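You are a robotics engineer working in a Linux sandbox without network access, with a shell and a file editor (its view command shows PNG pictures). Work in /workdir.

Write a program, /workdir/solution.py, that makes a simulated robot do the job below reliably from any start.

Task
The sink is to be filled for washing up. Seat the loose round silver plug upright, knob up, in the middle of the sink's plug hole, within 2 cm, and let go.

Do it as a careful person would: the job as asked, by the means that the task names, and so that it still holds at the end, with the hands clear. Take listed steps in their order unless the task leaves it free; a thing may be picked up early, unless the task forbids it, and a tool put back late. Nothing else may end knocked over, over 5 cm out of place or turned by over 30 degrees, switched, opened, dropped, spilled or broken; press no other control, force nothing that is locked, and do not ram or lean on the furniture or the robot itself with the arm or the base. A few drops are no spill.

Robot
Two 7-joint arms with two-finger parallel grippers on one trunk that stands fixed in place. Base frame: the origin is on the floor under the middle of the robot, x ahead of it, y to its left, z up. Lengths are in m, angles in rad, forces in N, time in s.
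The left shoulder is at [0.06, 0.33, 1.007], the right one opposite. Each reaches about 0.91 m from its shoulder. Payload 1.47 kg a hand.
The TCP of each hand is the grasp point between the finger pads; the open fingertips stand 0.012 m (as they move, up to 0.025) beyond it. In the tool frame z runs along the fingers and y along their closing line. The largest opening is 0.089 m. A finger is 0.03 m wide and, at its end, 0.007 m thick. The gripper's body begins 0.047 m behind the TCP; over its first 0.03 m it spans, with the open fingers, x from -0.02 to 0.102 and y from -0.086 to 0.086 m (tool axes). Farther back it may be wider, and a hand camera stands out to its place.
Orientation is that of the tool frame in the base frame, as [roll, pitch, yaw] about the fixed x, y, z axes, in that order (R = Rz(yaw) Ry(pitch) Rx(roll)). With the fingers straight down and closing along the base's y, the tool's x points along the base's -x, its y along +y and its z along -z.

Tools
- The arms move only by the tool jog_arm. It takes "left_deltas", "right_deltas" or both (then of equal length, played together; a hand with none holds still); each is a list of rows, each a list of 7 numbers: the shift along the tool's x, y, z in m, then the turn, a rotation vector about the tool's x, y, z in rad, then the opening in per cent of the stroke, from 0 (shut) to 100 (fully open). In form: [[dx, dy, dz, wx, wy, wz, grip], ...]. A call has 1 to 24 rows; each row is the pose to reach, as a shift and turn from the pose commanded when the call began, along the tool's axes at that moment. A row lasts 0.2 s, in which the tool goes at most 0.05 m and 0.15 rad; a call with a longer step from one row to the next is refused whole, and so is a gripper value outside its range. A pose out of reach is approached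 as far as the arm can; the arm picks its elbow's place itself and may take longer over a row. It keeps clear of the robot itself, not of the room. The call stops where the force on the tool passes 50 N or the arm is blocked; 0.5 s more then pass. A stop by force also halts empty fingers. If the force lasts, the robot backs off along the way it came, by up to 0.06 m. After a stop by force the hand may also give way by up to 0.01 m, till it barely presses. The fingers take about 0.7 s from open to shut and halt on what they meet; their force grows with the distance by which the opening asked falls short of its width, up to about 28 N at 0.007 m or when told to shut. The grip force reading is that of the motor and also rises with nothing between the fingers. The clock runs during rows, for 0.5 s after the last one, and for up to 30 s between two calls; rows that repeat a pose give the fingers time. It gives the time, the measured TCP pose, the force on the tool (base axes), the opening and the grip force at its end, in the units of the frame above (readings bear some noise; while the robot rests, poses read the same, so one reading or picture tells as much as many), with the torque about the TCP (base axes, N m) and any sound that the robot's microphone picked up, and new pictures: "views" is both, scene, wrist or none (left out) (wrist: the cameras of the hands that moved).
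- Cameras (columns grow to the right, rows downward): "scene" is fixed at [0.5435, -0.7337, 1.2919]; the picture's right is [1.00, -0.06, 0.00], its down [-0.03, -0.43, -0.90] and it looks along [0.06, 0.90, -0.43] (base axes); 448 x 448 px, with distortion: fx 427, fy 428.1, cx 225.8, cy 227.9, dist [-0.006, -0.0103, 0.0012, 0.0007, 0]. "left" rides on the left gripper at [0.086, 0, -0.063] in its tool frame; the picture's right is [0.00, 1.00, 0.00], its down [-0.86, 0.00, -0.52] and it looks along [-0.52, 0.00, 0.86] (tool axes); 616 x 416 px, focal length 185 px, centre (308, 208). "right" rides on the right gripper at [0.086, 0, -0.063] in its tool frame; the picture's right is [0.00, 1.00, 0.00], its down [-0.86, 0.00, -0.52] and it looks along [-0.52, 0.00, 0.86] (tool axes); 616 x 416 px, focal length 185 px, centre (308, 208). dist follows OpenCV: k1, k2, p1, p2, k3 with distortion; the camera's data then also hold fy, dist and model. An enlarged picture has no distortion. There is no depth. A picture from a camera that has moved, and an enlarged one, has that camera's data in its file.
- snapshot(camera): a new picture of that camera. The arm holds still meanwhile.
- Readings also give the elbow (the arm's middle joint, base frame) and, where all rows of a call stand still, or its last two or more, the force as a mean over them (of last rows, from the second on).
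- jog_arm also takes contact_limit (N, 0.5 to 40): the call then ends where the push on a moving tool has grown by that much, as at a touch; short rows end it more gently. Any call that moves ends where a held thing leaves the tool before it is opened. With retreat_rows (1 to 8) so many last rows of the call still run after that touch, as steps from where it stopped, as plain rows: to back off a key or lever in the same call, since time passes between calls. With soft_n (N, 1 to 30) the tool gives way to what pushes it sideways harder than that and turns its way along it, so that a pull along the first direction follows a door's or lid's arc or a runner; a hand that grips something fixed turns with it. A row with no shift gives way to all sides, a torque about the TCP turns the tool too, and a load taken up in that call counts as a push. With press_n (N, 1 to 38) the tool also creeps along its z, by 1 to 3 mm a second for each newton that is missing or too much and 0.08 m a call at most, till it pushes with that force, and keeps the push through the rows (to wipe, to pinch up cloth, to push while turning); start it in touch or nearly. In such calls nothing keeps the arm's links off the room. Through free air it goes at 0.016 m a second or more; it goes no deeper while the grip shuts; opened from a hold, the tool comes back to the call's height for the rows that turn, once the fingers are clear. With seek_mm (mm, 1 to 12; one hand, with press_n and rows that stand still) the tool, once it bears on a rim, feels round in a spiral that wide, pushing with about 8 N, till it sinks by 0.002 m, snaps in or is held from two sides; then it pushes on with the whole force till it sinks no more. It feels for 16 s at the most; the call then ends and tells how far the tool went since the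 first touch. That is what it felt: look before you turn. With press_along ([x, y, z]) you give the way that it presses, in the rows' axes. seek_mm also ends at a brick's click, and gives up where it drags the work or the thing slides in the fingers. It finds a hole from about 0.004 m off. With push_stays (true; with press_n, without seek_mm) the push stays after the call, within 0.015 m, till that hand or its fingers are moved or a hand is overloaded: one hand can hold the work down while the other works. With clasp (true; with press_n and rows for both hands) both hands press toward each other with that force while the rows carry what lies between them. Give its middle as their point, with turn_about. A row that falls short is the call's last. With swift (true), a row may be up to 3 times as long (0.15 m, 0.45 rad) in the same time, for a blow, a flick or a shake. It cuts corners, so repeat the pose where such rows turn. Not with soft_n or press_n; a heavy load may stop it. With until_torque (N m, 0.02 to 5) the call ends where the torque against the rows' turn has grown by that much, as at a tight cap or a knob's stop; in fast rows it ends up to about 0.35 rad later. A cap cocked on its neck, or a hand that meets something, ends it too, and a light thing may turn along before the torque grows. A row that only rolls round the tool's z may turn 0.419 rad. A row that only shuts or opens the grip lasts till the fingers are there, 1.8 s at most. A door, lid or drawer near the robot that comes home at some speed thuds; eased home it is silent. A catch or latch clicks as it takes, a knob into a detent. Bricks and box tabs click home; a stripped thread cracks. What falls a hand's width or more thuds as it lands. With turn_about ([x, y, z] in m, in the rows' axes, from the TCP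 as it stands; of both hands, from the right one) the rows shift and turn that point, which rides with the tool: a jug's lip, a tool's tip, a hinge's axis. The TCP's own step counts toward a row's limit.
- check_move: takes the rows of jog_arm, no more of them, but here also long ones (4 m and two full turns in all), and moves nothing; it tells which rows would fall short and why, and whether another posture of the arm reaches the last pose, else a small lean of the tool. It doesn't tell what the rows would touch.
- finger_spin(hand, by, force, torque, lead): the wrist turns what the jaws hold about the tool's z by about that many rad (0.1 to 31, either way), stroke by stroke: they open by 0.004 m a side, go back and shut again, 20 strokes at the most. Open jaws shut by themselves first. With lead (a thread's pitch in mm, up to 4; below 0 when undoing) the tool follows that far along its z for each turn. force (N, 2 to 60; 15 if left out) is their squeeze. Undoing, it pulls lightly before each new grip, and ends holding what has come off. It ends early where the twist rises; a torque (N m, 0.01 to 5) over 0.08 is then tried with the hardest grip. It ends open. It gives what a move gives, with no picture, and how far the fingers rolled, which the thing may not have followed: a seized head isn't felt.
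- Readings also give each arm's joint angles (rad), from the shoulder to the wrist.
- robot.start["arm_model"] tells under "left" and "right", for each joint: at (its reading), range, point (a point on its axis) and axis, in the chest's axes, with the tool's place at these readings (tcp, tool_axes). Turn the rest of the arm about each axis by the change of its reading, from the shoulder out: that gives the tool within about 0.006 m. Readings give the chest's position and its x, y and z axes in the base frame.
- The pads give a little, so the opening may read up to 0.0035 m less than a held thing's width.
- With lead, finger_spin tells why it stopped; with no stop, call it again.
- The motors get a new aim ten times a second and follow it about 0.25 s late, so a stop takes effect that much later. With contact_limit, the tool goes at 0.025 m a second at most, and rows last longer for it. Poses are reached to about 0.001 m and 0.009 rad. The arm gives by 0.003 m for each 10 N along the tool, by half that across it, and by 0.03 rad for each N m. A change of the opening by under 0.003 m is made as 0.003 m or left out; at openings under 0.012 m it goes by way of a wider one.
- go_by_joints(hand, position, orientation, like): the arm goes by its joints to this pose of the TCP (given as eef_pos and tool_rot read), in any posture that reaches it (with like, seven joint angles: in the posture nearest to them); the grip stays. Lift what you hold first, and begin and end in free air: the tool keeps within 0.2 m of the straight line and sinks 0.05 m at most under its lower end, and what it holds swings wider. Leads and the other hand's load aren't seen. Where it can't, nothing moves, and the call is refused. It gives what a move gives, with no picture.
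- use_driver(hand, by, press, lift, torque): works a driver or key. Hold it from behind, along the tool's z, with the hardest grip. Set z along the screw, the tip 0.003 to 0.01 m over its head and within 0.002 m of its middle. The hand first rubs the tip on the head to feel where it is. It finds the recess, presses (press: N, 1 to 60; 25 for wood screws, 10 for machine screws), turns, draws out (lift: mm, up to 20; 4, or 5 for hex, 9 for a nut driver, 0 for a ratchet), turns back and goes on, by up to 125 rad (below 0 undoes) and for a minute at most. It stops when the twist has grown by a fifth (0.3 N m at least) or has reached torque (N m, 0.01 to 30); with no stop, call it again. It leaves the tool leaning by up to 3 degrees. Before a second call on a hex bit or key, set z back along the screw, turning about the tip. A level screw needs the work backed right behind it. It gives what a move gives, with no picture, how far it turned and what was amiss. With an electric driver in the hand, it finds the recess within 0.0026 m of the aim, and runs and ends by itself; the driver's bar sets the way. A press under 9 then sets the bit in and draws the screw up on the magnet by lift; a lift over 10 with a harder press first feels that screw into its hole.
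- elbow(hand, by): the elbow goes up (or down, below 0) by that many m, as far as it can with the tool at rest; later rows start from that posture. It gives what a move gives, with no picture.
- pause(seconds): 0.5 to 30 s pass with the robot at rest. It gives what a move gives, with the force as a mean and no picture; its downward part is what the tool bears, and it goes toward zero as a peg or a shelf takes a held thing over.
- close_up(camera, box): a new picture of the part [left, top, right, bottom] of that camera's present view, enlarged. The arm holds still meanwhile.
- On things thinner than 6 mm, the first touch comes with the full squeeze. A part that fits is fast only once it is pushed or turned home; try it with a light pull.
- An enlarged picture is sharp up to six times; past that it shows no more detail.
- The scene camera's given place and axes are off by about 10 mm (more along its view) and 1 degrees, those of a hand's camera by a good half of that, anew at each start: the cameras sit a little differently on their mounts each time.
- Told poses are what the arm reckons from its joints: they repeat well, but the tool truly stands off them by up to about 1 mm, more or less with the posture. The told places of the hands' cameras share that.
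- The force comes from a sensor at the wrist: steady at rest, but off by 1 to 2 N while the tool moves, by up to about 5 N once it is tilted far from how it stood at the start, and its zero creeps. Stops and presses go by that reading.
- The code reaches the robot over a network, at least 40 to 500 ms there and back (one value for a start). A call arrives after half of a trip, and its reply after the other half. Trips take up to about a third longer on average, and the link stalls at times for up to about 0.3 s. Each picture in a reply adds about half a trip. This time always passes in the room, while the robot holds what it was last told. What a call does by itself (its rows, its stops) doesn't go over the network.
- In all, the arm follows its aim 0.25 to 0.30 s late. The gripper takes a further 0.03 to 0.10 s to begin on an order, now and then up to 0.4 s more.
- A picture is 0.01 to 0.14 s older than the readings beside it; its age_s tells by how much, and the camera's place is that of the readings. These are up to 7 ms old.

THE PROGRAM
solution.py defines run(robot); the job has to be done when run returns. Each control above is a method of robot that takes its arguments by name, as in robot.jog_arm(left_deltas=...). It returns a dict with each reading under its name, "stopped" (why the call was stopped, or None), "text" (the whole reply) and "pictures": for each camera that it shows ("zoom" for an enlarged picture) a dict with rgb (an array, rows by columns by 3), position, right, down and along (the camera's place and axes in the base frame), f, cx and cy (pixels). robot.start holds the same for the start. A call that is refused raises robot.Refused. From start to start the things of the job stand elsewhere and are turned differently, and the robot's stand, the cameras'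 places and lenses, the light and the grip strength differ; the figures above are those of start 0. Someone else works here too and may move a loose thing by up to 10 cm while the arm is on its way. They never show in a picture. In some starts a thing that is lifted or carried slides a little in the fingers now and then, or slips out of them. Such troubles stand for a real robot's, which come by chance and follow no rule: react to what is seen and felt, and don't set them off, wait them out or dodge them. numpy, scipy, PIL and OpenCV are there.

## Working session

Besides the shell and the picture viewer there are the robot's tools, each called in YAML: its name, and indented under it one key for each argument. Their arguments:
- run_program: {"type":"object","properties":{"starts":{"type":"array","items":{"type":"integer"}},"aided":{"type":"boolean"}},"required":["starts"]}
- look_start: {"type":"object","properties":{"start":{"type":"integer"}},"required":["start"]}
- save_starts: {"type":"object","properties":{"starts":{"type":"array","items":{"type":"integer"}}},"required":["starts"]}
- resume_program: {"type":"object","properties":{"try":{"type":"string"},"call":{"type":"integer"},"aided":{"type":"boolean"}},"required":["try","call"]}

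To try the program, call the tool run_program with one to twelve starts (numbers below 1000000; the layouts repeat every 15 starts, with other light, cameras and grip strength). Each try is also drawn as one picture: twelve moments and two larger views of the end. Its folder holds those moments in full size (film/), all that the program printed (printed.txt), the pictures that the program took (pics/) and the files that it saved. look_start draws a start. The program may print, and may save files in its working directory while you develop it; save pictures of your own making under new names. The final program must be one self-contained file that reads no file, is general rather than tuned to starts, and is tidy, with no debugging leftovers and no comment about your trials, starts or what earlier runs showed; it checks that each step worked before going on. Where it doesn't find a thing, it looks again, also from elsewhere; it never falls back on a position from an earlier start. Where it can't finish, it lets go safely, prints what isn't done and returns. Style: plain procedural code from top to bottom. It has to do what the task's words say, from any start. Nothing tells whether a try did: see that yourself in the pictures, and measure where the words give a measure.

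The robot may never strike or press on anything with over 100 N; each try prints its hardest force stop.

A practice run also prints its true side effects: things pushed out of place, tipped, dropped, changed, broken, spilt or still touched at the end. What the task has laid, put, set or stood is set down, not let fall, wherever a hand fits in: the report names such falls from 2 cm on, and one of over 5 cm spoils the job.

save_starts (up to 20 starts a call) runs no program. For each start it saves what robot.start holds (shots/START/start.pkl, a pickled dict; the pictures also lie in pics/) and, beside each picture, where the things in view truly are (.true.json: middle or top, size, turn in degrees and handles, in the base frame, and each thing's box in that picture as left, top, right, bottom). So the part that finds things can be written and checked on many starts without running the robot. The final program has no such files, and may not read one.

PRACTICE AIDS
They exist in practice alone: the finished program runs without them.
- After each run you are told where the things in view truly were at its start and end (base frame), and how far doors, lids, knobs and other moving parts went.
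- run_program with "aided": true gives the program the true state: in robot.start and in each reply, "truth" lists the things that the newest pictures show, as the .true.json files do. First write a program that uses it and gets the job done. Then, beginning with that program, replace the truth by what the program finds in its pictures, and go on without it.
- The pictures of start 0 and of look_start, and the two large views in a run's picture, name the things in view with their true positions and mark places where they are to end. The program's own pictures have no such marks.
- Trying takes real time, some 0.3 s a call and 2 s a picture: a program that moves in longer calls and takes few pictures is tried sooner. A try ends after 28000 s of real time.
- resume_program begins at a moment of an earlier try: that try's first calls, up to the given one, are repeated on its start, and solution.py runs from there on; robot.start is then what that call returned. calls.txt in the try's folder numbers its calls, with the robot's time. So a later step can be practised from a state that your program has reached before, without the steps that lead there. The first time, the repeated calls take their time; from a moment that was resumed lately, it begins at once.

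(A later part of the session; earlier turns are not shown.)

View /workdir/sheet_scene.png

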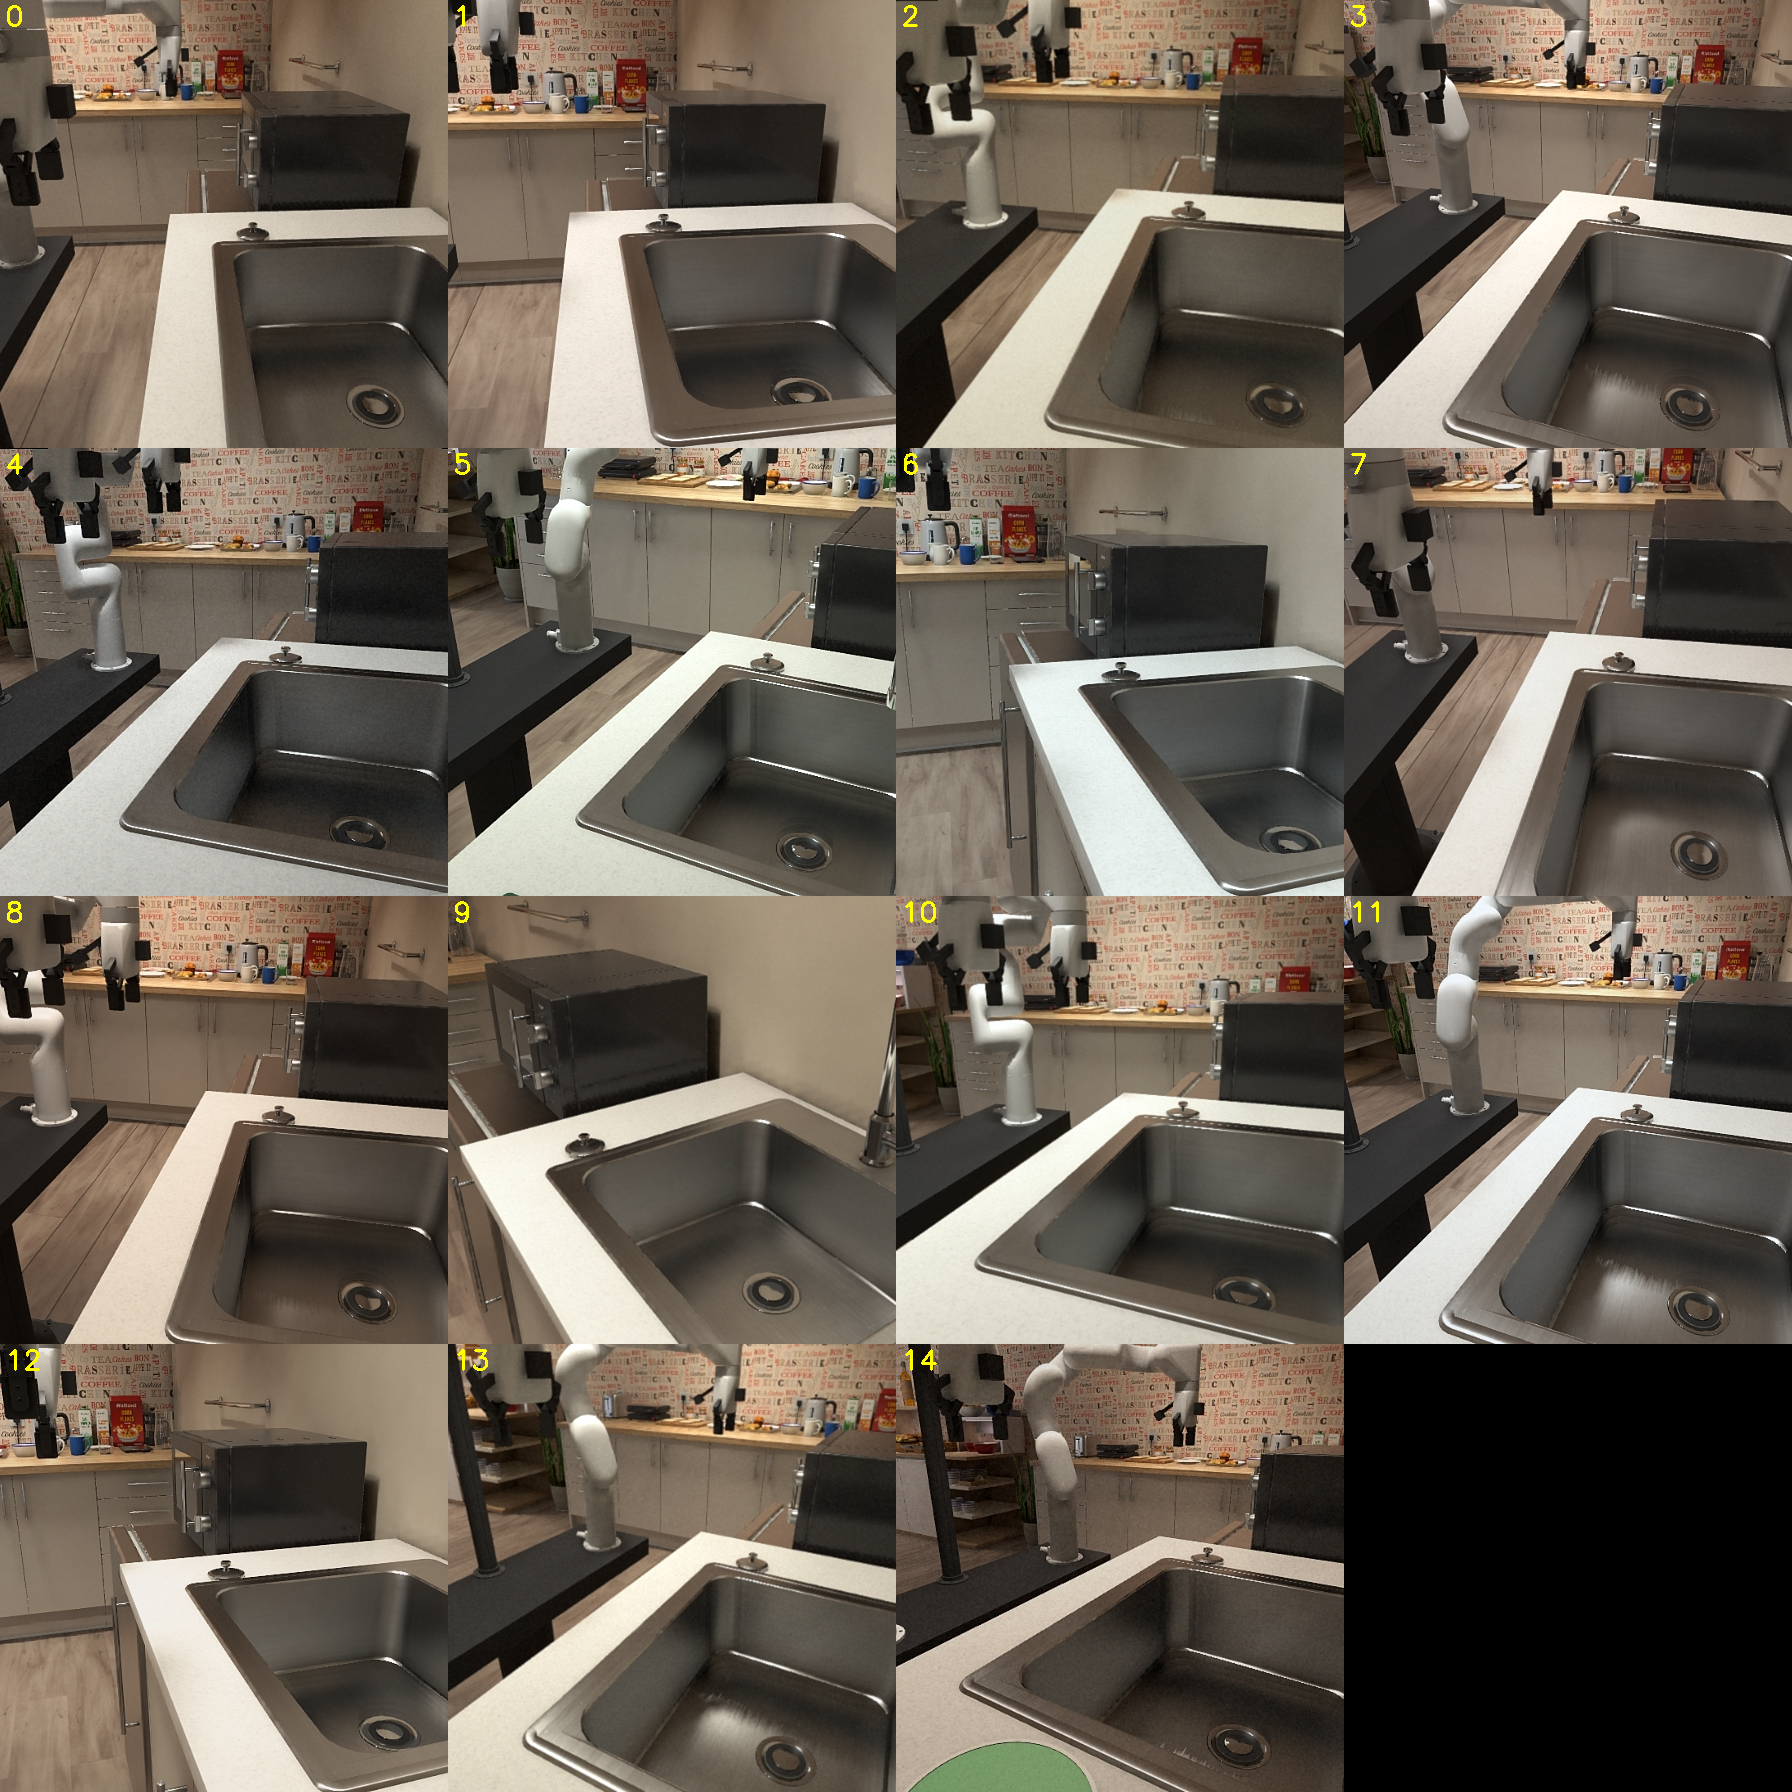

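View /workdir/sheet_right.png

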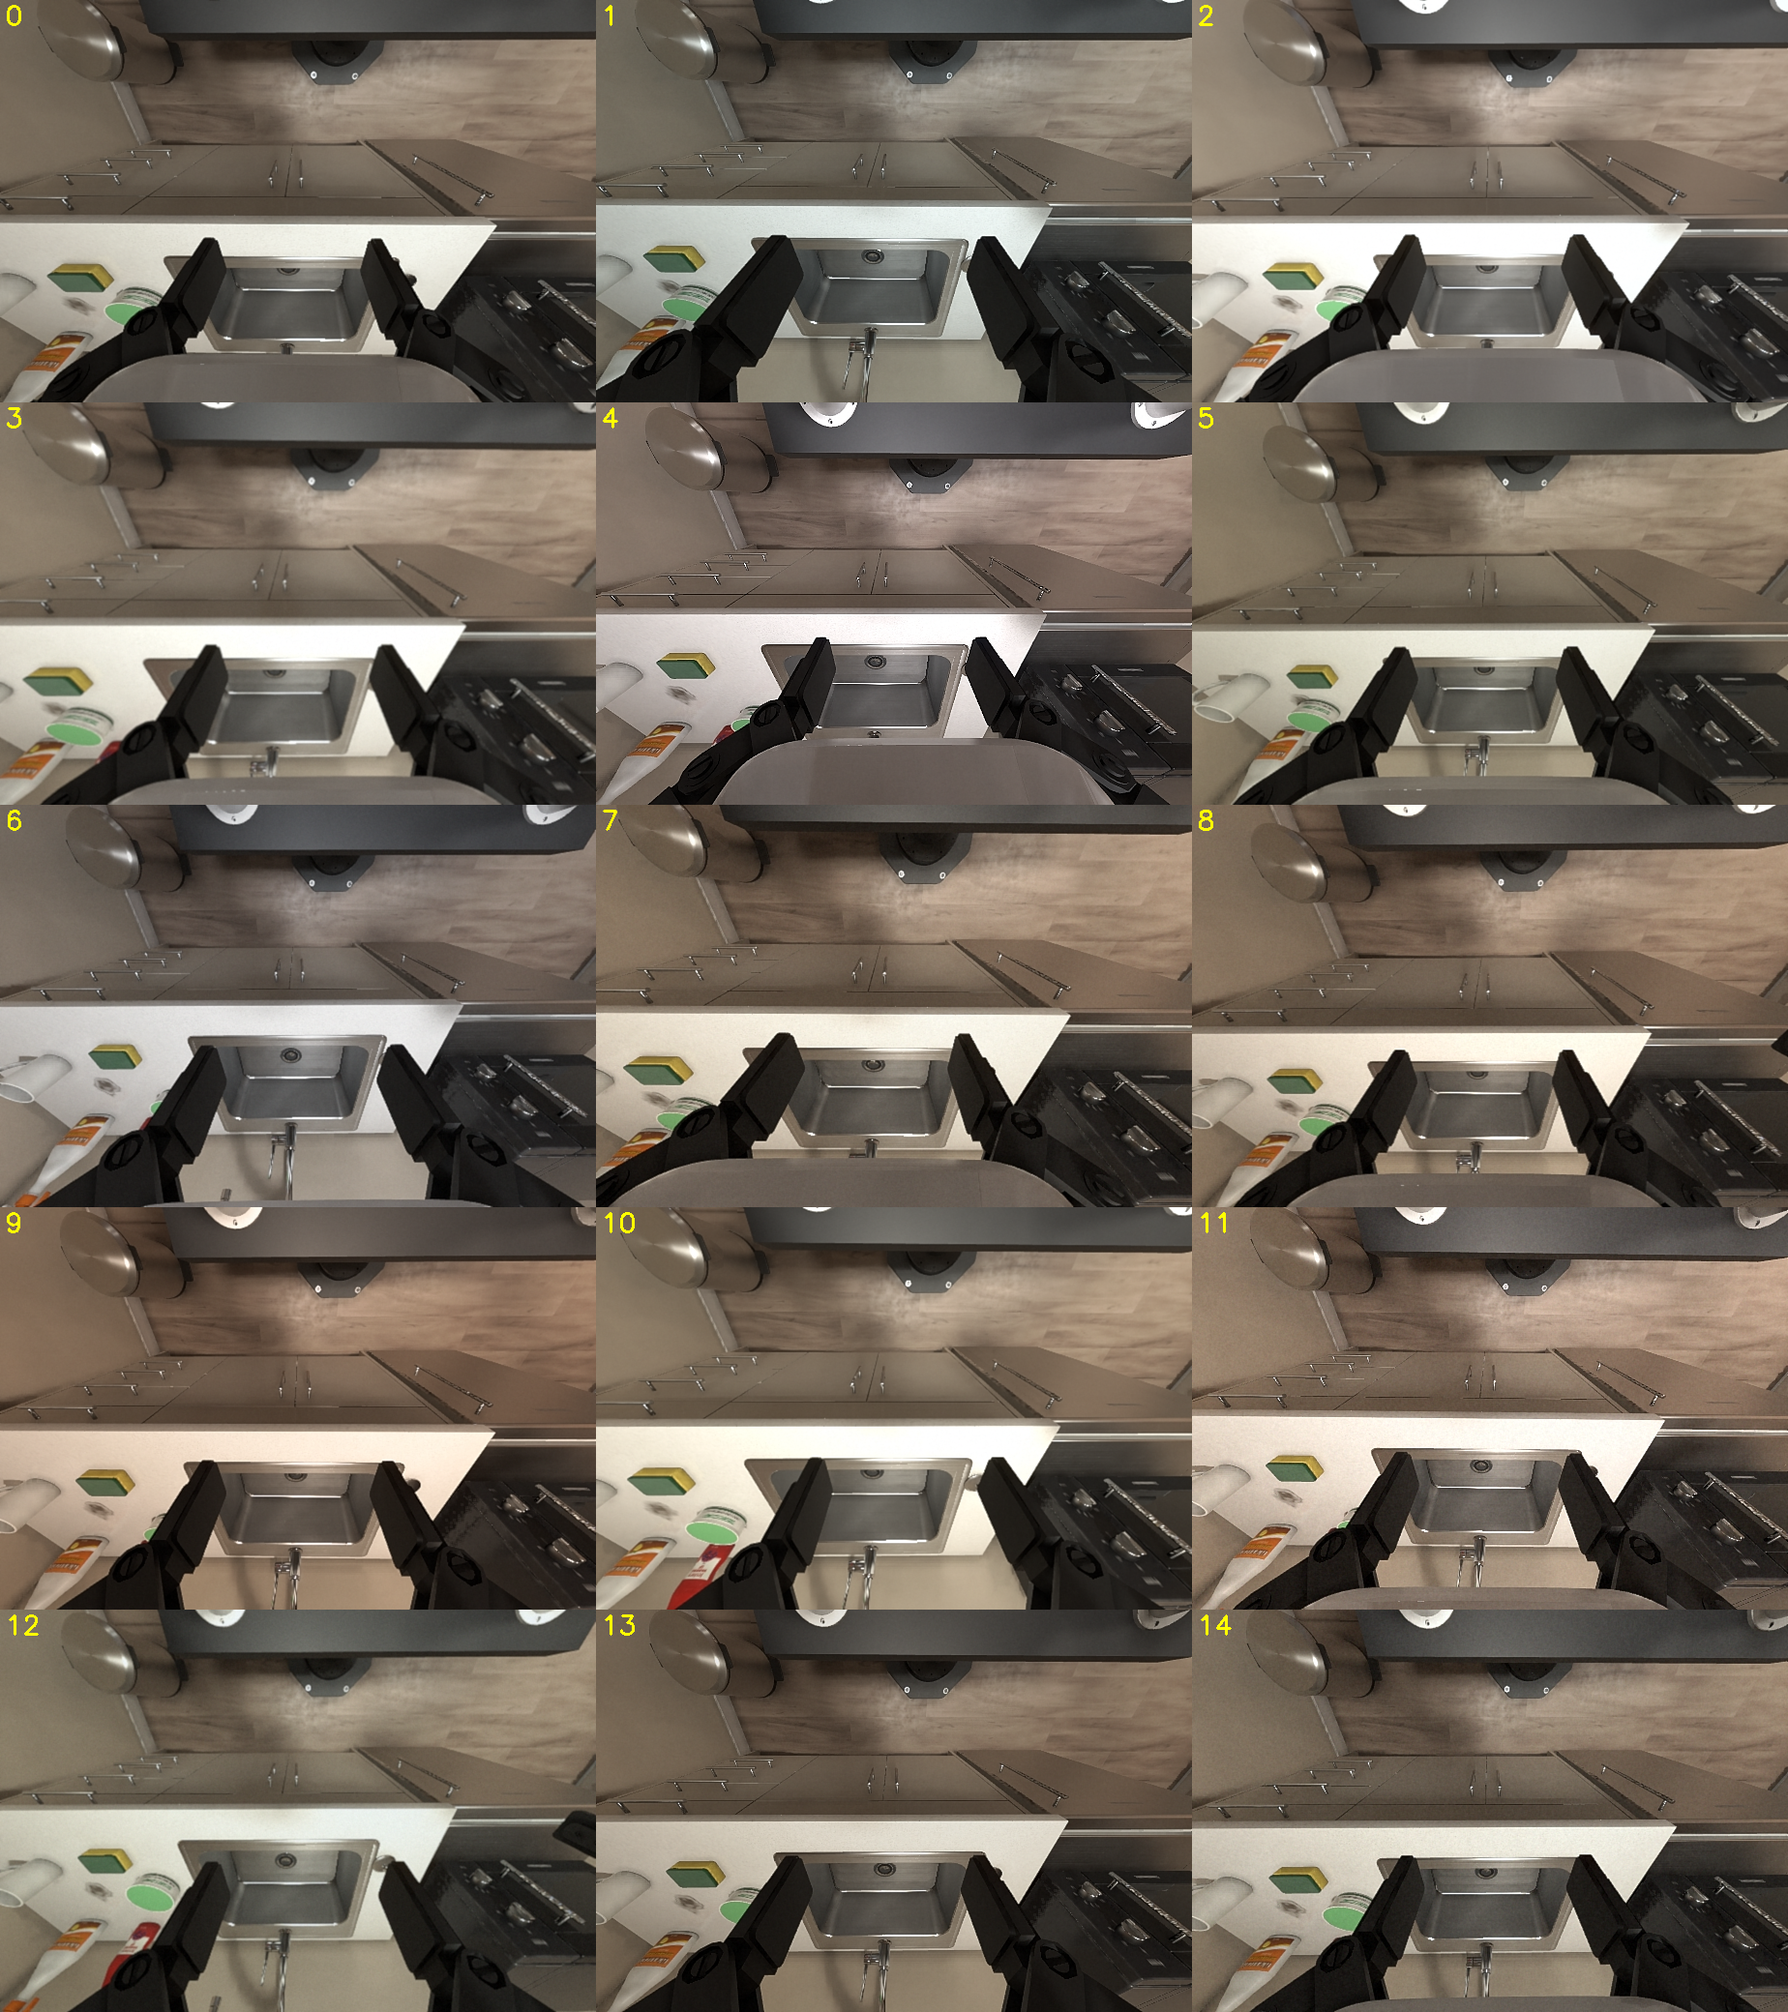

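```bash
cd /workdir; cat > kin.py <<'E'
import pickle,numpy as np
from scipy.spatial.transform import Rotation as Rot
from scipy.optimize import least_squares
st=pickle.load(open('shots/0/start.pkl','rb'))
def fk(q,m=st['arm_model']['right']):
    R=np.eye(3);t=np.zeros(3);pts=[]
    for qi,a,p,ax in zip(q,m['at'],m['point'],m['axis']):
        p=np.array(p);ax=np.array(ax)/np.linalg.norm(ax)
        pts.append(R@p+t)
        r=Rot.from_rotvec(ax*(qi-a)).as_matrix()
        t=R@(p-r@p)+t;R=R@r
    ch=np.array([0,0,1.007])
    return R@np.array(m['tcp'])+t+ch,R@np.array(m['tool_axes']).T,np.array(pts)+ch
if __name__=='__main__':
    m=st['arm_model']['right'];P=np.array(m['point'])
    print(np.linalg.norm(P[3]-P[0]),np.linalg.norm(P[4]-P[3]))
    q=np.zeros(7);print(fk(q))
    for q4 in np.arange(2.4,3.1,0.05):
        q[3]=q4;p=fk(q)[2];print(round(q4,2),np.linalg.norm(p[4]-p[0]))
    for r in (0.765,0.77,0.82):
      for th in range(6,34,2):
        t=np.radians(th);L=0.247+0.016
        rw=r-L*np.sin(t)-0.076*np.cos(t);zw=0.763+L*np.cos(t)-0.076*np.sin(t)
        print(r,th,round(rw,3),round(zw,3),round(np.hypot(rw,zw-1.007),4))
    for s in range(15):
        d=pickle.load(open(f'shots/{s}/start.pkl','rb'));p=d['pictures']['right']
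        R=Rot.from_euler('xyz',d['right_tool_rot']).as_matrix()
        print(s,(R.T@(p['position']-np.array(d['right_eef_pos']))).round(3),(R.T@p['along']).round(3),p['f'],p['rgb'].shape,d['right_joint angles'],d['pictures']['scene']['f'])
E
python3 kin.py
cat > solution.py <<'E'
import numpy as np
from scipy.spatial.transform import Rotation as Rot

def pose(r):
    return np.array(r['right_eef_pos']), Rot.from_euler('xyz', r['right_tool_rot']).as_matrix()

def orient(yaw, tilt):
    return Rot.from_euler('z', yaw).as_matrix() @ Rot.from_euler('y', -tilt).as_matrix() @ np.diag([1., -1, -1])

def move(robot, r, p, R, grip, **kw):
    while True:
        p0, R0 = pose(r)
        d = R0.T @ (np.array(p) - p0); w = Rot.from_matrix(R0.T @ R).as_rotvec()
        n = max(1, int(np.ceil(max(np.linalg.norm(d) / 0.04, np.linalg.norm(w) / 0.13))))
        rows = [list(d * k / n) + list(w * k / n) + [grip] for k in range(1, min(n, 24) + 1)]
        r = robot.jog_arm(right_deltas=rows, **(kw if n <= 24 else {}))
        print(r['text'])
        if n <= 24 or r['stopped']: return r

def proj(c, p):
    d = np.array(p) - c['position']
    return np.array([c['cx'] + c['f'] * d @ c['right'] / (d @ c['along']), c['cy'] + c['f'] * d @ c['down'] / (d @ c['along'])])

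def run(robot):
    r = robot.start
    T = {t['name']: t for t in r['truth']} if isinstance(r['truth'], list) else r['truth']
    print(T)
    plug = np.array(T['plug']['centre']); hole = np.array(T['kitchen sink plug hole']['top'])
    for p, h in ((plug, 36), (hole, 45)):
        u = proj(r['pictures']['scene'], p)
        z = robot.close_up(camera='scene', box=[int(u[0] - h), int(u[1] - h), int(u[0] + h), min(447, int(u[1] + h))])
        print(z['text'], {k: (v if k != 'rgb' else v.shape) for k, v in z['pictures']['zoom'].items()})
    p0, R0 = pose(r)
    r = move(robot, r, [0.45, -0.25, 1.15], orient(-np.pi / 2, 0), 100, views='wrist')
    r = move(robot, r, [0.5, -0.22, 1.15], orient(0, 0.3), 100, views='both')
    r = move(robot, r, [0.52, -0.22, 1.15], orient(0, 1.1), 100, views='both')
    r = move(robot, r, [0.6, -0.15, 1.1], orient(0.3, 0.5), 100, views='both')
    r = move(robot, r, plug + [-0.03, -0.02, 0.1], orient(0.55, 0.45), 100, views='both')
    u = proj(r['pictures']['right'], plug); h = 50
    z = robot.close_up(camera='right', box=[int(u[0] - h), int(u[1] - h), int(u[0] + h), int(u[1] + h)])
    print(z['text'], {k: (v if k != 'rgb' else v.shape) for k, v in z['pictures']['zoom'].items()})
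E
```

```text
0.2976585459885202 0.3512361171633692
(array([-0.040971  , -0.33003485,  1.8893676 ]), array([[-9.99999994e-01, -3.17302448e-04,  2.59873425e-05],
       [ 3.17301690e-04, -1.00000001e+00, -2.88496176e-05],
       [ 2.60564958e-05, -2.88413716e-05,  1.00000002e+00]]), array([[ 0.06      , -0.33      ,  1.007     ],
       [ 0.06      , -0.33      ,  1.007     ],
       [ 0.05999686, -0.32994192,  1.29995188],
       [ 0.11248872, -0.329994  ,  1.29999801],
       [ 0.03498416, -0.33001241,  1.64257625],
       [ 0.03498416, -0.33001241,  1.64257625],
       [-0.04097489, -0.33000057,  1.7395676 ]]))
2.4 0.3534223095045964
2.45 0.33987419505759825
2.5 0.32613294212643046
2.55 0.31220968265366283
2.6 0.2981161742850247
2.65 0.28386492883895337
2.7 0.2694693857850477
2.75 0.25494414926355097
2.8 0.24030531629446114
2.85 0.2255709382261284
2.9 0.21076168071895657
2.95 0.19590178595723143
3.0 0.18102050577531476
3.05 0.1661542872262179
3.1 0.1513501931010271
0.765 6 0.662 1.017 0.662
0.765 8 0.653 1.013 0.6532
0.765 10 0.644 1.009 0.6445
0.765 12 0.636 1.004 0.636
0.765 14 0.628 1.0 0.6277
0.765 16 0.619 0.995 0.6196
0.765 18 0.611 0.99 0.6117
0.765 20 0.604 0.984 0.6041
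0.765 22 0.596 0.978 0.5967
0.765 24 0.589 0.972 0.5896
0.765 26 0.581 0.966 0.5828
0.765 28 0.574 0.96 0.5764
0.765 30 0.568 0.953 0.5703
0.765 32 0.561 0.946 0.5645
0.77 6 0.667 1.017 0.667
0.77 8 0.658 1.013 0.6582
0.77 10 0.649 1.009 0.6495
0.77 12 0.641 1.004 0.641
0.77 14 0.633 1.0 0.6327
0.77 16 0.624 0.995 0.6246
0.77 18 0.616 0.99 0.6167
0.77 20 0.609 0.984 0.6091
0.77 22 0.601 0.978 0.6017
0.77 24 0.594 0.972 0.5946
0.77 26 0.586 0.966 0.5878
0.77 28 0.579 0.96 0.5814
0.77 30 0.573 0.953 0.5752
0.77 32 0.566 0.946 0.5695
0.82 6 0.717 1.017 0.717
0.82 8 0.708 1.013 0.7082
0.82 10 0.699 1.009 0.6995
0.82 12 0.691 1.004 0.691
0.82 14 0.683 1.0 0.6827
0.82 16 0.674 0.995 0.6746
0.82 18 0.666 0.99 0.6667
0.82 20 0.659 0.984 0.659
0.82 22 0.651 0.978 0.6516
0.82 24 0.644 0.972 0.6445
0.82 26 0.636 0.966 0.6377
0.82 28 0.629 0.96 0.6312
0.82 30 0.623 0.953 0.625
0.82 32 0.616 0.946 0.6192
0 [ 0.087 -0.    -0.062] [-0.517 -0.001  0.856] 185.1 (416, 616, 3) [1.189, -0.623, -0.48, 2.084, -0.274, 1.623, -2.367] 427.0
1 [ 0.087  0.    -0.062] [-0.518  0.001  0.856] 185.1 (416, 616, 3) [1.171, -0.562, -0.445, 1.862, -0.237, 1.787, -2.407] 517.1
2 [ 0.087  0.    -0.062] [-0.516 -0.001  0.856] 185.1 (416, 616, 3) [1.185, -0.695, -0.466, 2.07, -0.293, 1.705, -2.365] 466.7
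3 [ 0.087  0.    -0.062] [-0.516  0.     0.857] 185.1 (416, 616, 3) [1.196, -0.625, -0.476, 2.042, -0.272, 1.665, -2.368] 418.7
4 [ 0.087  0.    -0.063] [-0.516  0.     0.856] 185.1 (416, 616, 3) [1.21, -0.597, -0.464, 1.89, -0.26, 1.789, -2.381] 462.5
5 [ 0.087  0.    -0.062] [-0.517  0.001  0.856] 185.1 (416, 616, 3) [1.171, -0.579, -0.442, 1.864, -0.243, 1.805, -2.403] 598.9
6 [ 0.087 -0.    -0.062] [-0.516  0.001  0.856] 185.1 (416, 616, 3) [1.223, -0.517, -0.466, 1.71, -0.237, 1.894, -2.407] 551.7
7 [ 0.087  0.    -0.062] [-0.517  0.002  0.856] 185.1 (416, 616, 3) [1.204, -0.51, -0.482, 1.962, -0.227, 1.637, -2.379] 430.3
8 [ 0.087 -0.    -0.063] [-0.515  0.001  0.857] 185.1 (416, 616, 3) [1.218, -0.518, -0.478, 1.874, -0.232, 1.731, -2.384] 462.4
9 [ 0.087 -0.    -0.062] [-0.517  0.001  0.856] 185.1 (416, 616, 3) [1.192, -0.675, -0.461, 2.009, -0.286, 1.747, -2.37] 545.1
10 [ 0.087 -0.    -0.062] [-0.518  0.     0.856] 185.1 (416, 616, 3) [1.203, -0.6, -0.473, 1.986, -0.264, 1.698, -2.374] 458.8
11 [ 0.087  0.    -0.062] [-0.518  0.     0.856] 185.1 (416, 616, 3) [1.175, -0.565, -0.447, 1.871, -0.236, 1.785, -2.403] 411.8
12 [ 0.087 -0.    -0.062] [-0.518 -0.     0.855] 185.1 (416, 616, 3) [1.236, -0.424, -0.485, 1.655, -0.202, 1.861, -2.414] 538.5
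13 [ 0.087  0.    -0.062] [-0.517 -0.     0.856] 185.1 (416, 616, 3) [1.213, -0.585, -0.464, 1.866, -0.257, 1.803, -2.384] 408.5
14 [ 0.087 -0.    -0.062] [-0.518  0.002  0.856] 185.1 (416, 616, 3) [1.197, -0.658, -0.457, 1.958, -0.279, 1.78, -2.377] 410.9
```

run_program:
  starts: [9]
  aided: true

```text
start 9: the program ran to its end; ended at 9 s after 8 calls; force stops 0; side effects: none; picture: runs/002_start9/film.png
truly, at the start (base frame, m): plug middle [0.655, 0.069, 0.925], turned 0.0 degrees; kitchen sink plug hole top [0.823, -0.225, 0.74], turned -90.0 degrees; microwave door middle [0.708, 0.556, 0.991], turned to 0.0 degrees (shut 0.0, open 100.0); microwave power dial middle [0.68, 0.326, 1.044], turned to 180.0 degrees (shut 0.0, open 180.0); microwave timer dial middle [0.68, 0.326, 0.947], turned to -0.0 degrees (shut 0.0, open 300.0)
truly, at the end (base frame, m): plug middle [0.655, 0.069, 0.925], turned 0.0 degrees; kitchen sink plug hole top [0.823, -0.225, 0.74], turned -90.0 degrees; microwave door middle [0.708, 0.556, 0.991], turned to 0.0 degrees (shut 0.0, open 100.0); microwave power dial middle [0.68, 0.326, 1.044], turned to 180.0 degrees (shut 0.0, open 180.0); microwave timer dial middle [0.68, 0.326, 0.947], turned to -0.0 degrees (shut 0.0, open 300.0)
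truly, parts that move: microwave door turns from 0 (shut) to 100 (open) degrees: 0 at the start, 0 to 0 on the way, 0 at the end; microwave power dial turns from 0 (shut) to 180 (open) degrees: 180 at the start, 180 to 180 on the way, 180 at the end; microwave timer dial turns from 0 (shut) to 300 (open) degrees: -0 at the start, -0 to -0 on the way, -0 at the end
s: [2.723, -1.503, -0.405, 1.62, -1.285, 2.719, -3.061]
right_elbow: [0.332, -0.429, 1.075]
right hand out of reach, approached as far as the arm can: row 1 (row 1: the arm would meet the robot's body; short by 0.006 m and 0.122 rad)
right joints allow a turn about the tool's z of: [6.283, 0.0]
chest position: [0.0, 0.0001, 1.0071]
chest axes: [[1.0, 0.0, 0.0], [0.0, 1.0, 0.0], [0.0, 0.0, 1.0]]
t: 7.4
left_eef_pos: [0.4724, 0.6401, 1.145]
left_tool_rot: [-3.14, 0.0, -3.141]
left_ft_force: [-0.3, -0.1, 0.1]
left_ft_torque: [0.0, -0.06, 0.01]
left_width: 0.0888
left_grip_force: 0.1
left_joint angles: [-0.386, 0.192, -0.309, 1.3, 0.059, 1.658, 2.457]
left_elbow: [0.1511, 0.3839, 1.285]
right_eef_pos: [0.4335, -0.2446, 1.1495]
right_tool_rot: [3.138, 0.002, -1.789]
right_ft_force: [0.2, 0.2, 0.0]
right_ft_torque: [-0.03, 0.04, 0.0]
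right_width: 0.0888
right_grip_force: 0.1
right_joint angles: [2.723, -1.503, -0.405, 1.62, -1.285, 2.719, -3.061]
right_elbow: [0.332, -0.429, 1.075]
right hand out of reach, approached as far as the arm can: row 1 (row 1: the arm would meet the robot's body; short by 0.012 m and 0.122 rad)
right joints allow a turn about the tool's z of: [6.283, 0.0]
chest position: [0.0, 0.0001, 1.0071]
chest axes: [[1.0, 0.0, 0.0], [0.0, 1.0, 0.0], [0.0, 0.0, 1.0]]
t: 8.4
left_eef_pos: [0.4724, 0.6401, 1.145]
left_tool_rot: [-3.14, 0.0, -3.141]
left_ft_force: [-0.1, 0.2, 0.3]
left_ft_torque: [-0.04, -0.03, 0.01]
left_width: 0.0888
left_grip_force: 0.1
left_joint angles: [-0.386, 0.192, -0.309, 1.3, 0.059, 1.658, 2.457]
left_elbow: [0.1511, 0.3839, 1.285]
right_eef_pos: [0.4335, -0.2446, 1.1495]
right_tool_rot: [3.138, 0.002, -1.789]
right_ft_force: [-0.1, 0.1, -0.2]
right_ft_torque: [-0.02, 0.0, 0.0]
right_width: 0.0888
right_grip_force: 0.0
right_joint angles: [2.723, -1.503, -0.405, 1.62, -1.285, 2.719, -3.061]
right_elbow: [0.332, -0.429, 1.075]
right hand out of reach, approached as far as the arm can: row 1 (row 1: the arm would meet the robot's body; short by 0.02 m and 0.122 rad)
right joints allow a turn about the tool's z of: [6.283, 0.0]
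chest position: [0.0, 0.0001, 1.0071]
chest axes: [[1.0, 0.0, 0.0], [0.0, 1.0, 0.0], [0.0, 0.0, 1.0]]
4.16 times; it has an f, cx and cy of its own {'position': array([ 0.4146, -0.3297,  1.212 ]), 'right': array([-0.9762,  0.2168,  0.0027]), 'down': array([0.1867, 0.834 , 0.5193]), 'along': array([ 0.1102,  0.5074, -0.8546]), 'f': 770.1, 'cx': 553.4, 'cy': -162.2, 'age_s': 0.045, 'rgb': (416, 616, 3)}
```

```bash
cd /workdir; ls -R runs/002_start9; head -c 1500 runs/002_start9/printed.txt; cat runs/002_start9/calls.txt | cut -c1-200; sed -i 's/orient(-np.pi \/ 2, 0)/orient(np.pi \/ 2, 0)/' solution.py; python3 -c "
import cv2,glob,numpy as np
f=sorted(glob.glob('runs/002_start9/pics/*zoom*.png'))[:2]
cv2.imwrite('v.png',np.hstack([cv2.resize(cv2.imread(x),(700,700)) for x in f]))"
```

```text
runs/002_start9:
calls.txt
film
film.png
pics
printed.txt
solution.py

runs/002_start9/film:
00_0s.png
01_0s.png
02_6s.png
03_6s.png
04_7s.png
05_7s.png
06_7s.png
07_7s.png
08_8s.png
09_8s.png
10_9s.png
11_9s.png

runs/002_start9/pics:
000_left.json
000_left.png
000_right.json
000_right.png
000_scene.json
000_scene.png
001_zoom.json
001_zoom.png
002_zoom.json
002_zoom.png
003_right.json
003_right.png
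004_right.json
004_right.png
004_scene.json
004_scene.png
005_right.json
005_right.png
005_scene.json
005_scene.png
006_right.json
006_right.png
006_scene.json
006_scene.png
007_right.json
007_right.png
007_scene.json
007_scene.png
008_zoom.json
008_zoom.png
{'plug': {'name': 'plug', 'centre': [0.655, 0.069, 0.925], 'size': [0.068, 0.068, 0.027], 'yaw': 0.0, 'tilt': 3, 'foot_top_z': [0.91, 0.94], 'handles': [[0.655, 0.07, 0.934]]}, 'kitchen sink plug hole': {'name': 'kitchen sink plug hole', 'top': [0.823, -0.225, 0.74], 'size': [0.024, 0.024], 'yaw': -90.0}, 'microwave door': {'name': 'microwave door', 'centre': [0.708, 0.556, 0.991], 'handles': [[0.656, 0.411, 0.991]], 'moves': 'turns', 'axis': [0.0, 0.0, -1.0], 'pivot': [0.694, 0.728, 0.985], 'now': 0.0, 'shut_open': [0.0, 100.0]}, 'microwave power dial': {'name': 'microwave power dial', 'centre': [0.68, 0.326, 1.044], 'handles': [[0.68, 0.326, 1.044]], 'moves': 'turns', 'axis': [1.0, 0.0, 0.0], 'pivot': [0.694, 0.326, 1.044], 'now': 180.0, 'shut_open': [0.0, 180.0]}, 'microwave timer dial': {'name': 'microwave timer dial', 'centre': [0.68, 0.326, 0.947], 'handles': [[0.68, 0.326, 0.947]], 'moves': 'turns', 'axis': [1.0, 0.0, 0.0], 'pivot': [0.694, 0.326, 0.947], 'now': -0.0, 'shut_open': [0.0, 300.0]}}
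6.21 times; it has an f, cx and cy of its own {'position': array([ 0.3564, -0.6904,  1.3468]), 'right': array([ 0.8487, -0.5289,  0.    ]), 'down': array([-0.233 , -0.3739, -0.8977]), 'along': array([ 0.4748,  0.7619, -0.4405]), 'f': 3383.8, 'cx': 781.7, 'cy': 130.8, 'age_s': 0.04, 'rgb': (448, 448, 3)}
4.98 times; it has an f, cx and cy of its own {'position': array([ 0.3564, -0.6904,  1.3468]), 'right': array([ 0.8487, -0.5289,  0.    ]), 'down': array([-0.233 , -0.3739, -0.81 0.1 s close_up
2 0.2 s close_up
3 4.0 s jog_arm
4 5.7 s jog_arm
5 6.5 s jog_arm
6 7.4 s jog_arm
7 8.4 s jog_arm
8 8.5 s close_up
```

View /workdir/v.png

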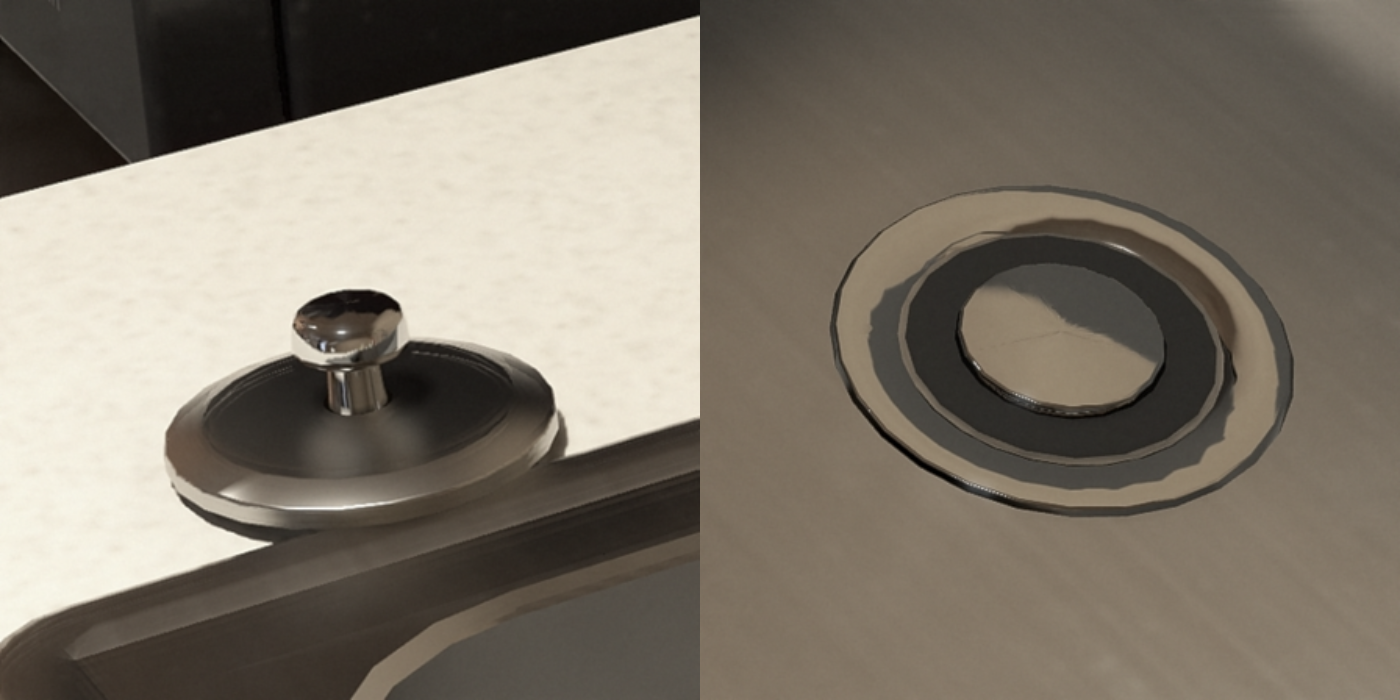

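run_program:
  starts: [9]
  aided: true

```text
start 9: the program ran to its end; ended at 14 s after 8 calls; force stops 0; side effects: none; picture: runs/003_start9/film.png
truly, at the start (base frame, m): plug middle [0.655, 0.069, 0.925], turned 0.0 degrees; kitchen sink plug hole top [0.823, -0.225, 0.74], turned -90.0 degrees; microwave door middle [0.708, 0.556, 0.991], turned to 0.0 degrees (shut 0.0, open 100.0); microwave power dial middle [0.68, 0.326, 1.044], turned to 180.0 degrees (shut 0.0, open 180.0); microwave timer dial middle [0.68, 0.326, 0.947], turned to -0.0 degrees (shut 0.0, open 300.0)
truly, at the end (base frame, m): plug middle [0.655, 0.069, 0.925], turned 0.0 degrees; kitchen sink plug hole top [0.823, -0.225, 0.74], turned -90.0 degrees; microwave power dial middle [0.68, 0.326, 1.044], turned to 180.0 degrees (shut 0.0, open 180.0); microwave door middle [0.708, 0.556, 0.991], turned to 0.0 degrees (shut 0.0, open 100.0); microwave timer dial middle [0.68, 0.326, 0.947], turned to -0.0 degrees (shut 0.0, open 300.0)
truly, parts that move: microwave door turns from 0 (shut) to 100 (open) degrees: 0 at the start, 0 to 0 on the way, 0 at the end; microwave power dial turns from 0 (shut) to 180 (open) degrees: 180 at the start, 180 to 180 on the way, 180 at the end; microwave timer dial turns from 0 (shut) to 300 (open) degrees: -0 at the start, -0 to -0 on the way, -0 at the end; tap spout turns from 0 (shut) to 60 (open) degrees: 60 at the start, 60 to 60 on the way, 60 at the end
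force: [0.0, 0.0, 0.3]
left_ft_torque: [-0.01, -0.01, 0.0]
left_width: 0.0888
left_grip_force: 0.0
left_joint angles: [-0.386, 0.192, -0.309, 1.302, 0.059, 1.658, 2.457]
left_elbow: [0.1511, 0.3839, 1.285]
right_eef_pos: [0.5192, -0.2197, 1.1506]
right_tool_rot: [3.141, -1.096, 0.0]
right_ft_force: [0.8, -0.4, 0.4]
right_ft_torque: [0.02, 0.12, 0.05]
right_width: 0.0888
right_grip_force: 0.1
right_joint angles: [0.154, -0.597, 0.035, 2.536, -0.929, 0.192, 1.021]
right_elbow: [-0.06, -0.3471, 1.279]
right joints allow a turn about the tool's z of: [3.665, -4.363]
chest position: [0.0, 0.0001, 1.0071]
chest axes: [[1.0, 0.0, 0.0], [0.0, 1.0, 0.0], [0.0, 0.0, 1.0]]
t: 10.8
left_eef_pos: [0.4723, 0.6402, 1.145]
left_tool_rot: [-3.14, 0.0, -3.141]
left_ft_force: [-0.1, 0.3, -0.1]
left_ft_torque: [-0.05, -0.02, 0.0]
left_width: 0.0888
left_grip_force: 0.1
left_joint angles: [-0.386, 0.192, -0.309, 1.302, 0.059, 1.658, 2.457]
left_elbow: [0.1511, 0.3839, 1.285]
right_eef_pos: [0.6002, -0.1483, 1.1005]
right_tool_rot: [-3.138, -0.503, 0.305]
right_ft_force: [0.3, -0.1, 0.3]
right_ft_torque: [0.0, 0.07, 0.01]
right_width: 0.0888
right_grip_force: 0.0
right_joint angles: [0.749, -0.068, -0.41, 1.92, -0.052, 0.784, 0.054]
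right_elbow: [0.095, -0.3261, 1.3032]
right joints allow a turn about the tool's z of: [2.967, -3.142]
chest position: [0.0, 0.0001, 1.0071]
chest axes: [[1.0, 0.0001, 0.0], [-0.0001, 1.0, 0.0], [0.0, 0.0, 1.0]]
t: 13.5
left_eef_pos: [0.4725, 0.64, 1.145]
left_tool_rot: [-3.14, 0.0, -3.141]
left_ft_force: [-0.2, 0.3, 0.1]
left_ft_torque: [-0.04, -0.04, 0.01]
left_width: 0.0888
left_grip_force: 0.1
left_joint angles: [-0.386, 0.192, -0.309, 1.3, 0.059, 1.658, 2.457]
left_elbow: [0.1511, 0.3839, 1.285]
right_eef_pos: [0.6255, 0.0472, 1.0252]
right_tool_rot: [3.14, -0.45, 0.548]
right_ft_force: [0.5, 0.2, 0.1]
right_ft_torque: [-0.04, 0.07, 0.0]
right_width: 0.0888
right_grip_force: 0.1
right_joint angles: [0.84, 0.387, -0.298, 1.55, 0.133, 0.771, -0.035]
right_elbow: [0.1759, -0.223, 1.259]
right joints allow a turn about the tool's z of: [3.491, -3.316]
chest position: [0.0, 0.0001, 1.0071]
chest axes: [[1.0, 0.0, 0.0], [0.0, 1.0, 0.0], [0.0, 0.0, 1.0]]
4.16 times; it has an f, cx and cy of its own {'position': array([0.6689, 0.074 , 1.1191]), 'right': array([ 0.5208, -0.8537,  0.0014]), 'down': array([-0.8501, -0.5185,  0.0919]), 'along': array([-0.0778, -0.0491, -0.9958]), 'f': 770.1, 'cx': 324.6, 'cy': 224.6, 'age_s': 0.048, 'rgb': (416, 616, 3)}
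```

```bash
cd /workdir; cat > mont.py <<'E'
import cv2,sys,numpy as np
def mont(files,cols,out='v.png',w=616,h=448):
    ims=[]
    for f in files:
        i=cv2.imread(f) if isinstance(f,str) else f
        s=min(w/i.shape[1],h/i.shape[0]);i=cv2.resize(i,None,fx=s,fy=s,interpolation=cv2.INTER_AREA if s<1 else cv2.INTER_CUBIC)
        c=np.zeros((h,w,3),np.uint8);c[:i.shape[0],:i.shape[1]]=i[:h,:w]
        if isinstance(f,str): cv2.putText(c,'/'.join(f.split('/')[-3::2]),(4,14),0,0.45,(0,255,255),1)
        ims.append(c)
    while len(ims)%cols: ims.append(ims[0]*0)
    cv2.imwrite(out,np.vstack([np.hstack(ims[i:i+cols]) for i in range(0,len(ims),cols)]))
if __name__=='__main__':
    a=sys.argv[1].split('x');mont(sys.argv[2:],int(a[0]),'v.png',*map(int,a[1:]))
E
python3 mont.py 3 runs/003_start9/pics/00{4,5,6,7}_right.png runs/003_start9/pics/008_zoom.png runs/003_start9/pics/007_scene.png; cat runs/003_start9/pics/005_right.true.json
```

```text
cat: runs/003_start9/pics/005_right.true.json: No such file or directory
```

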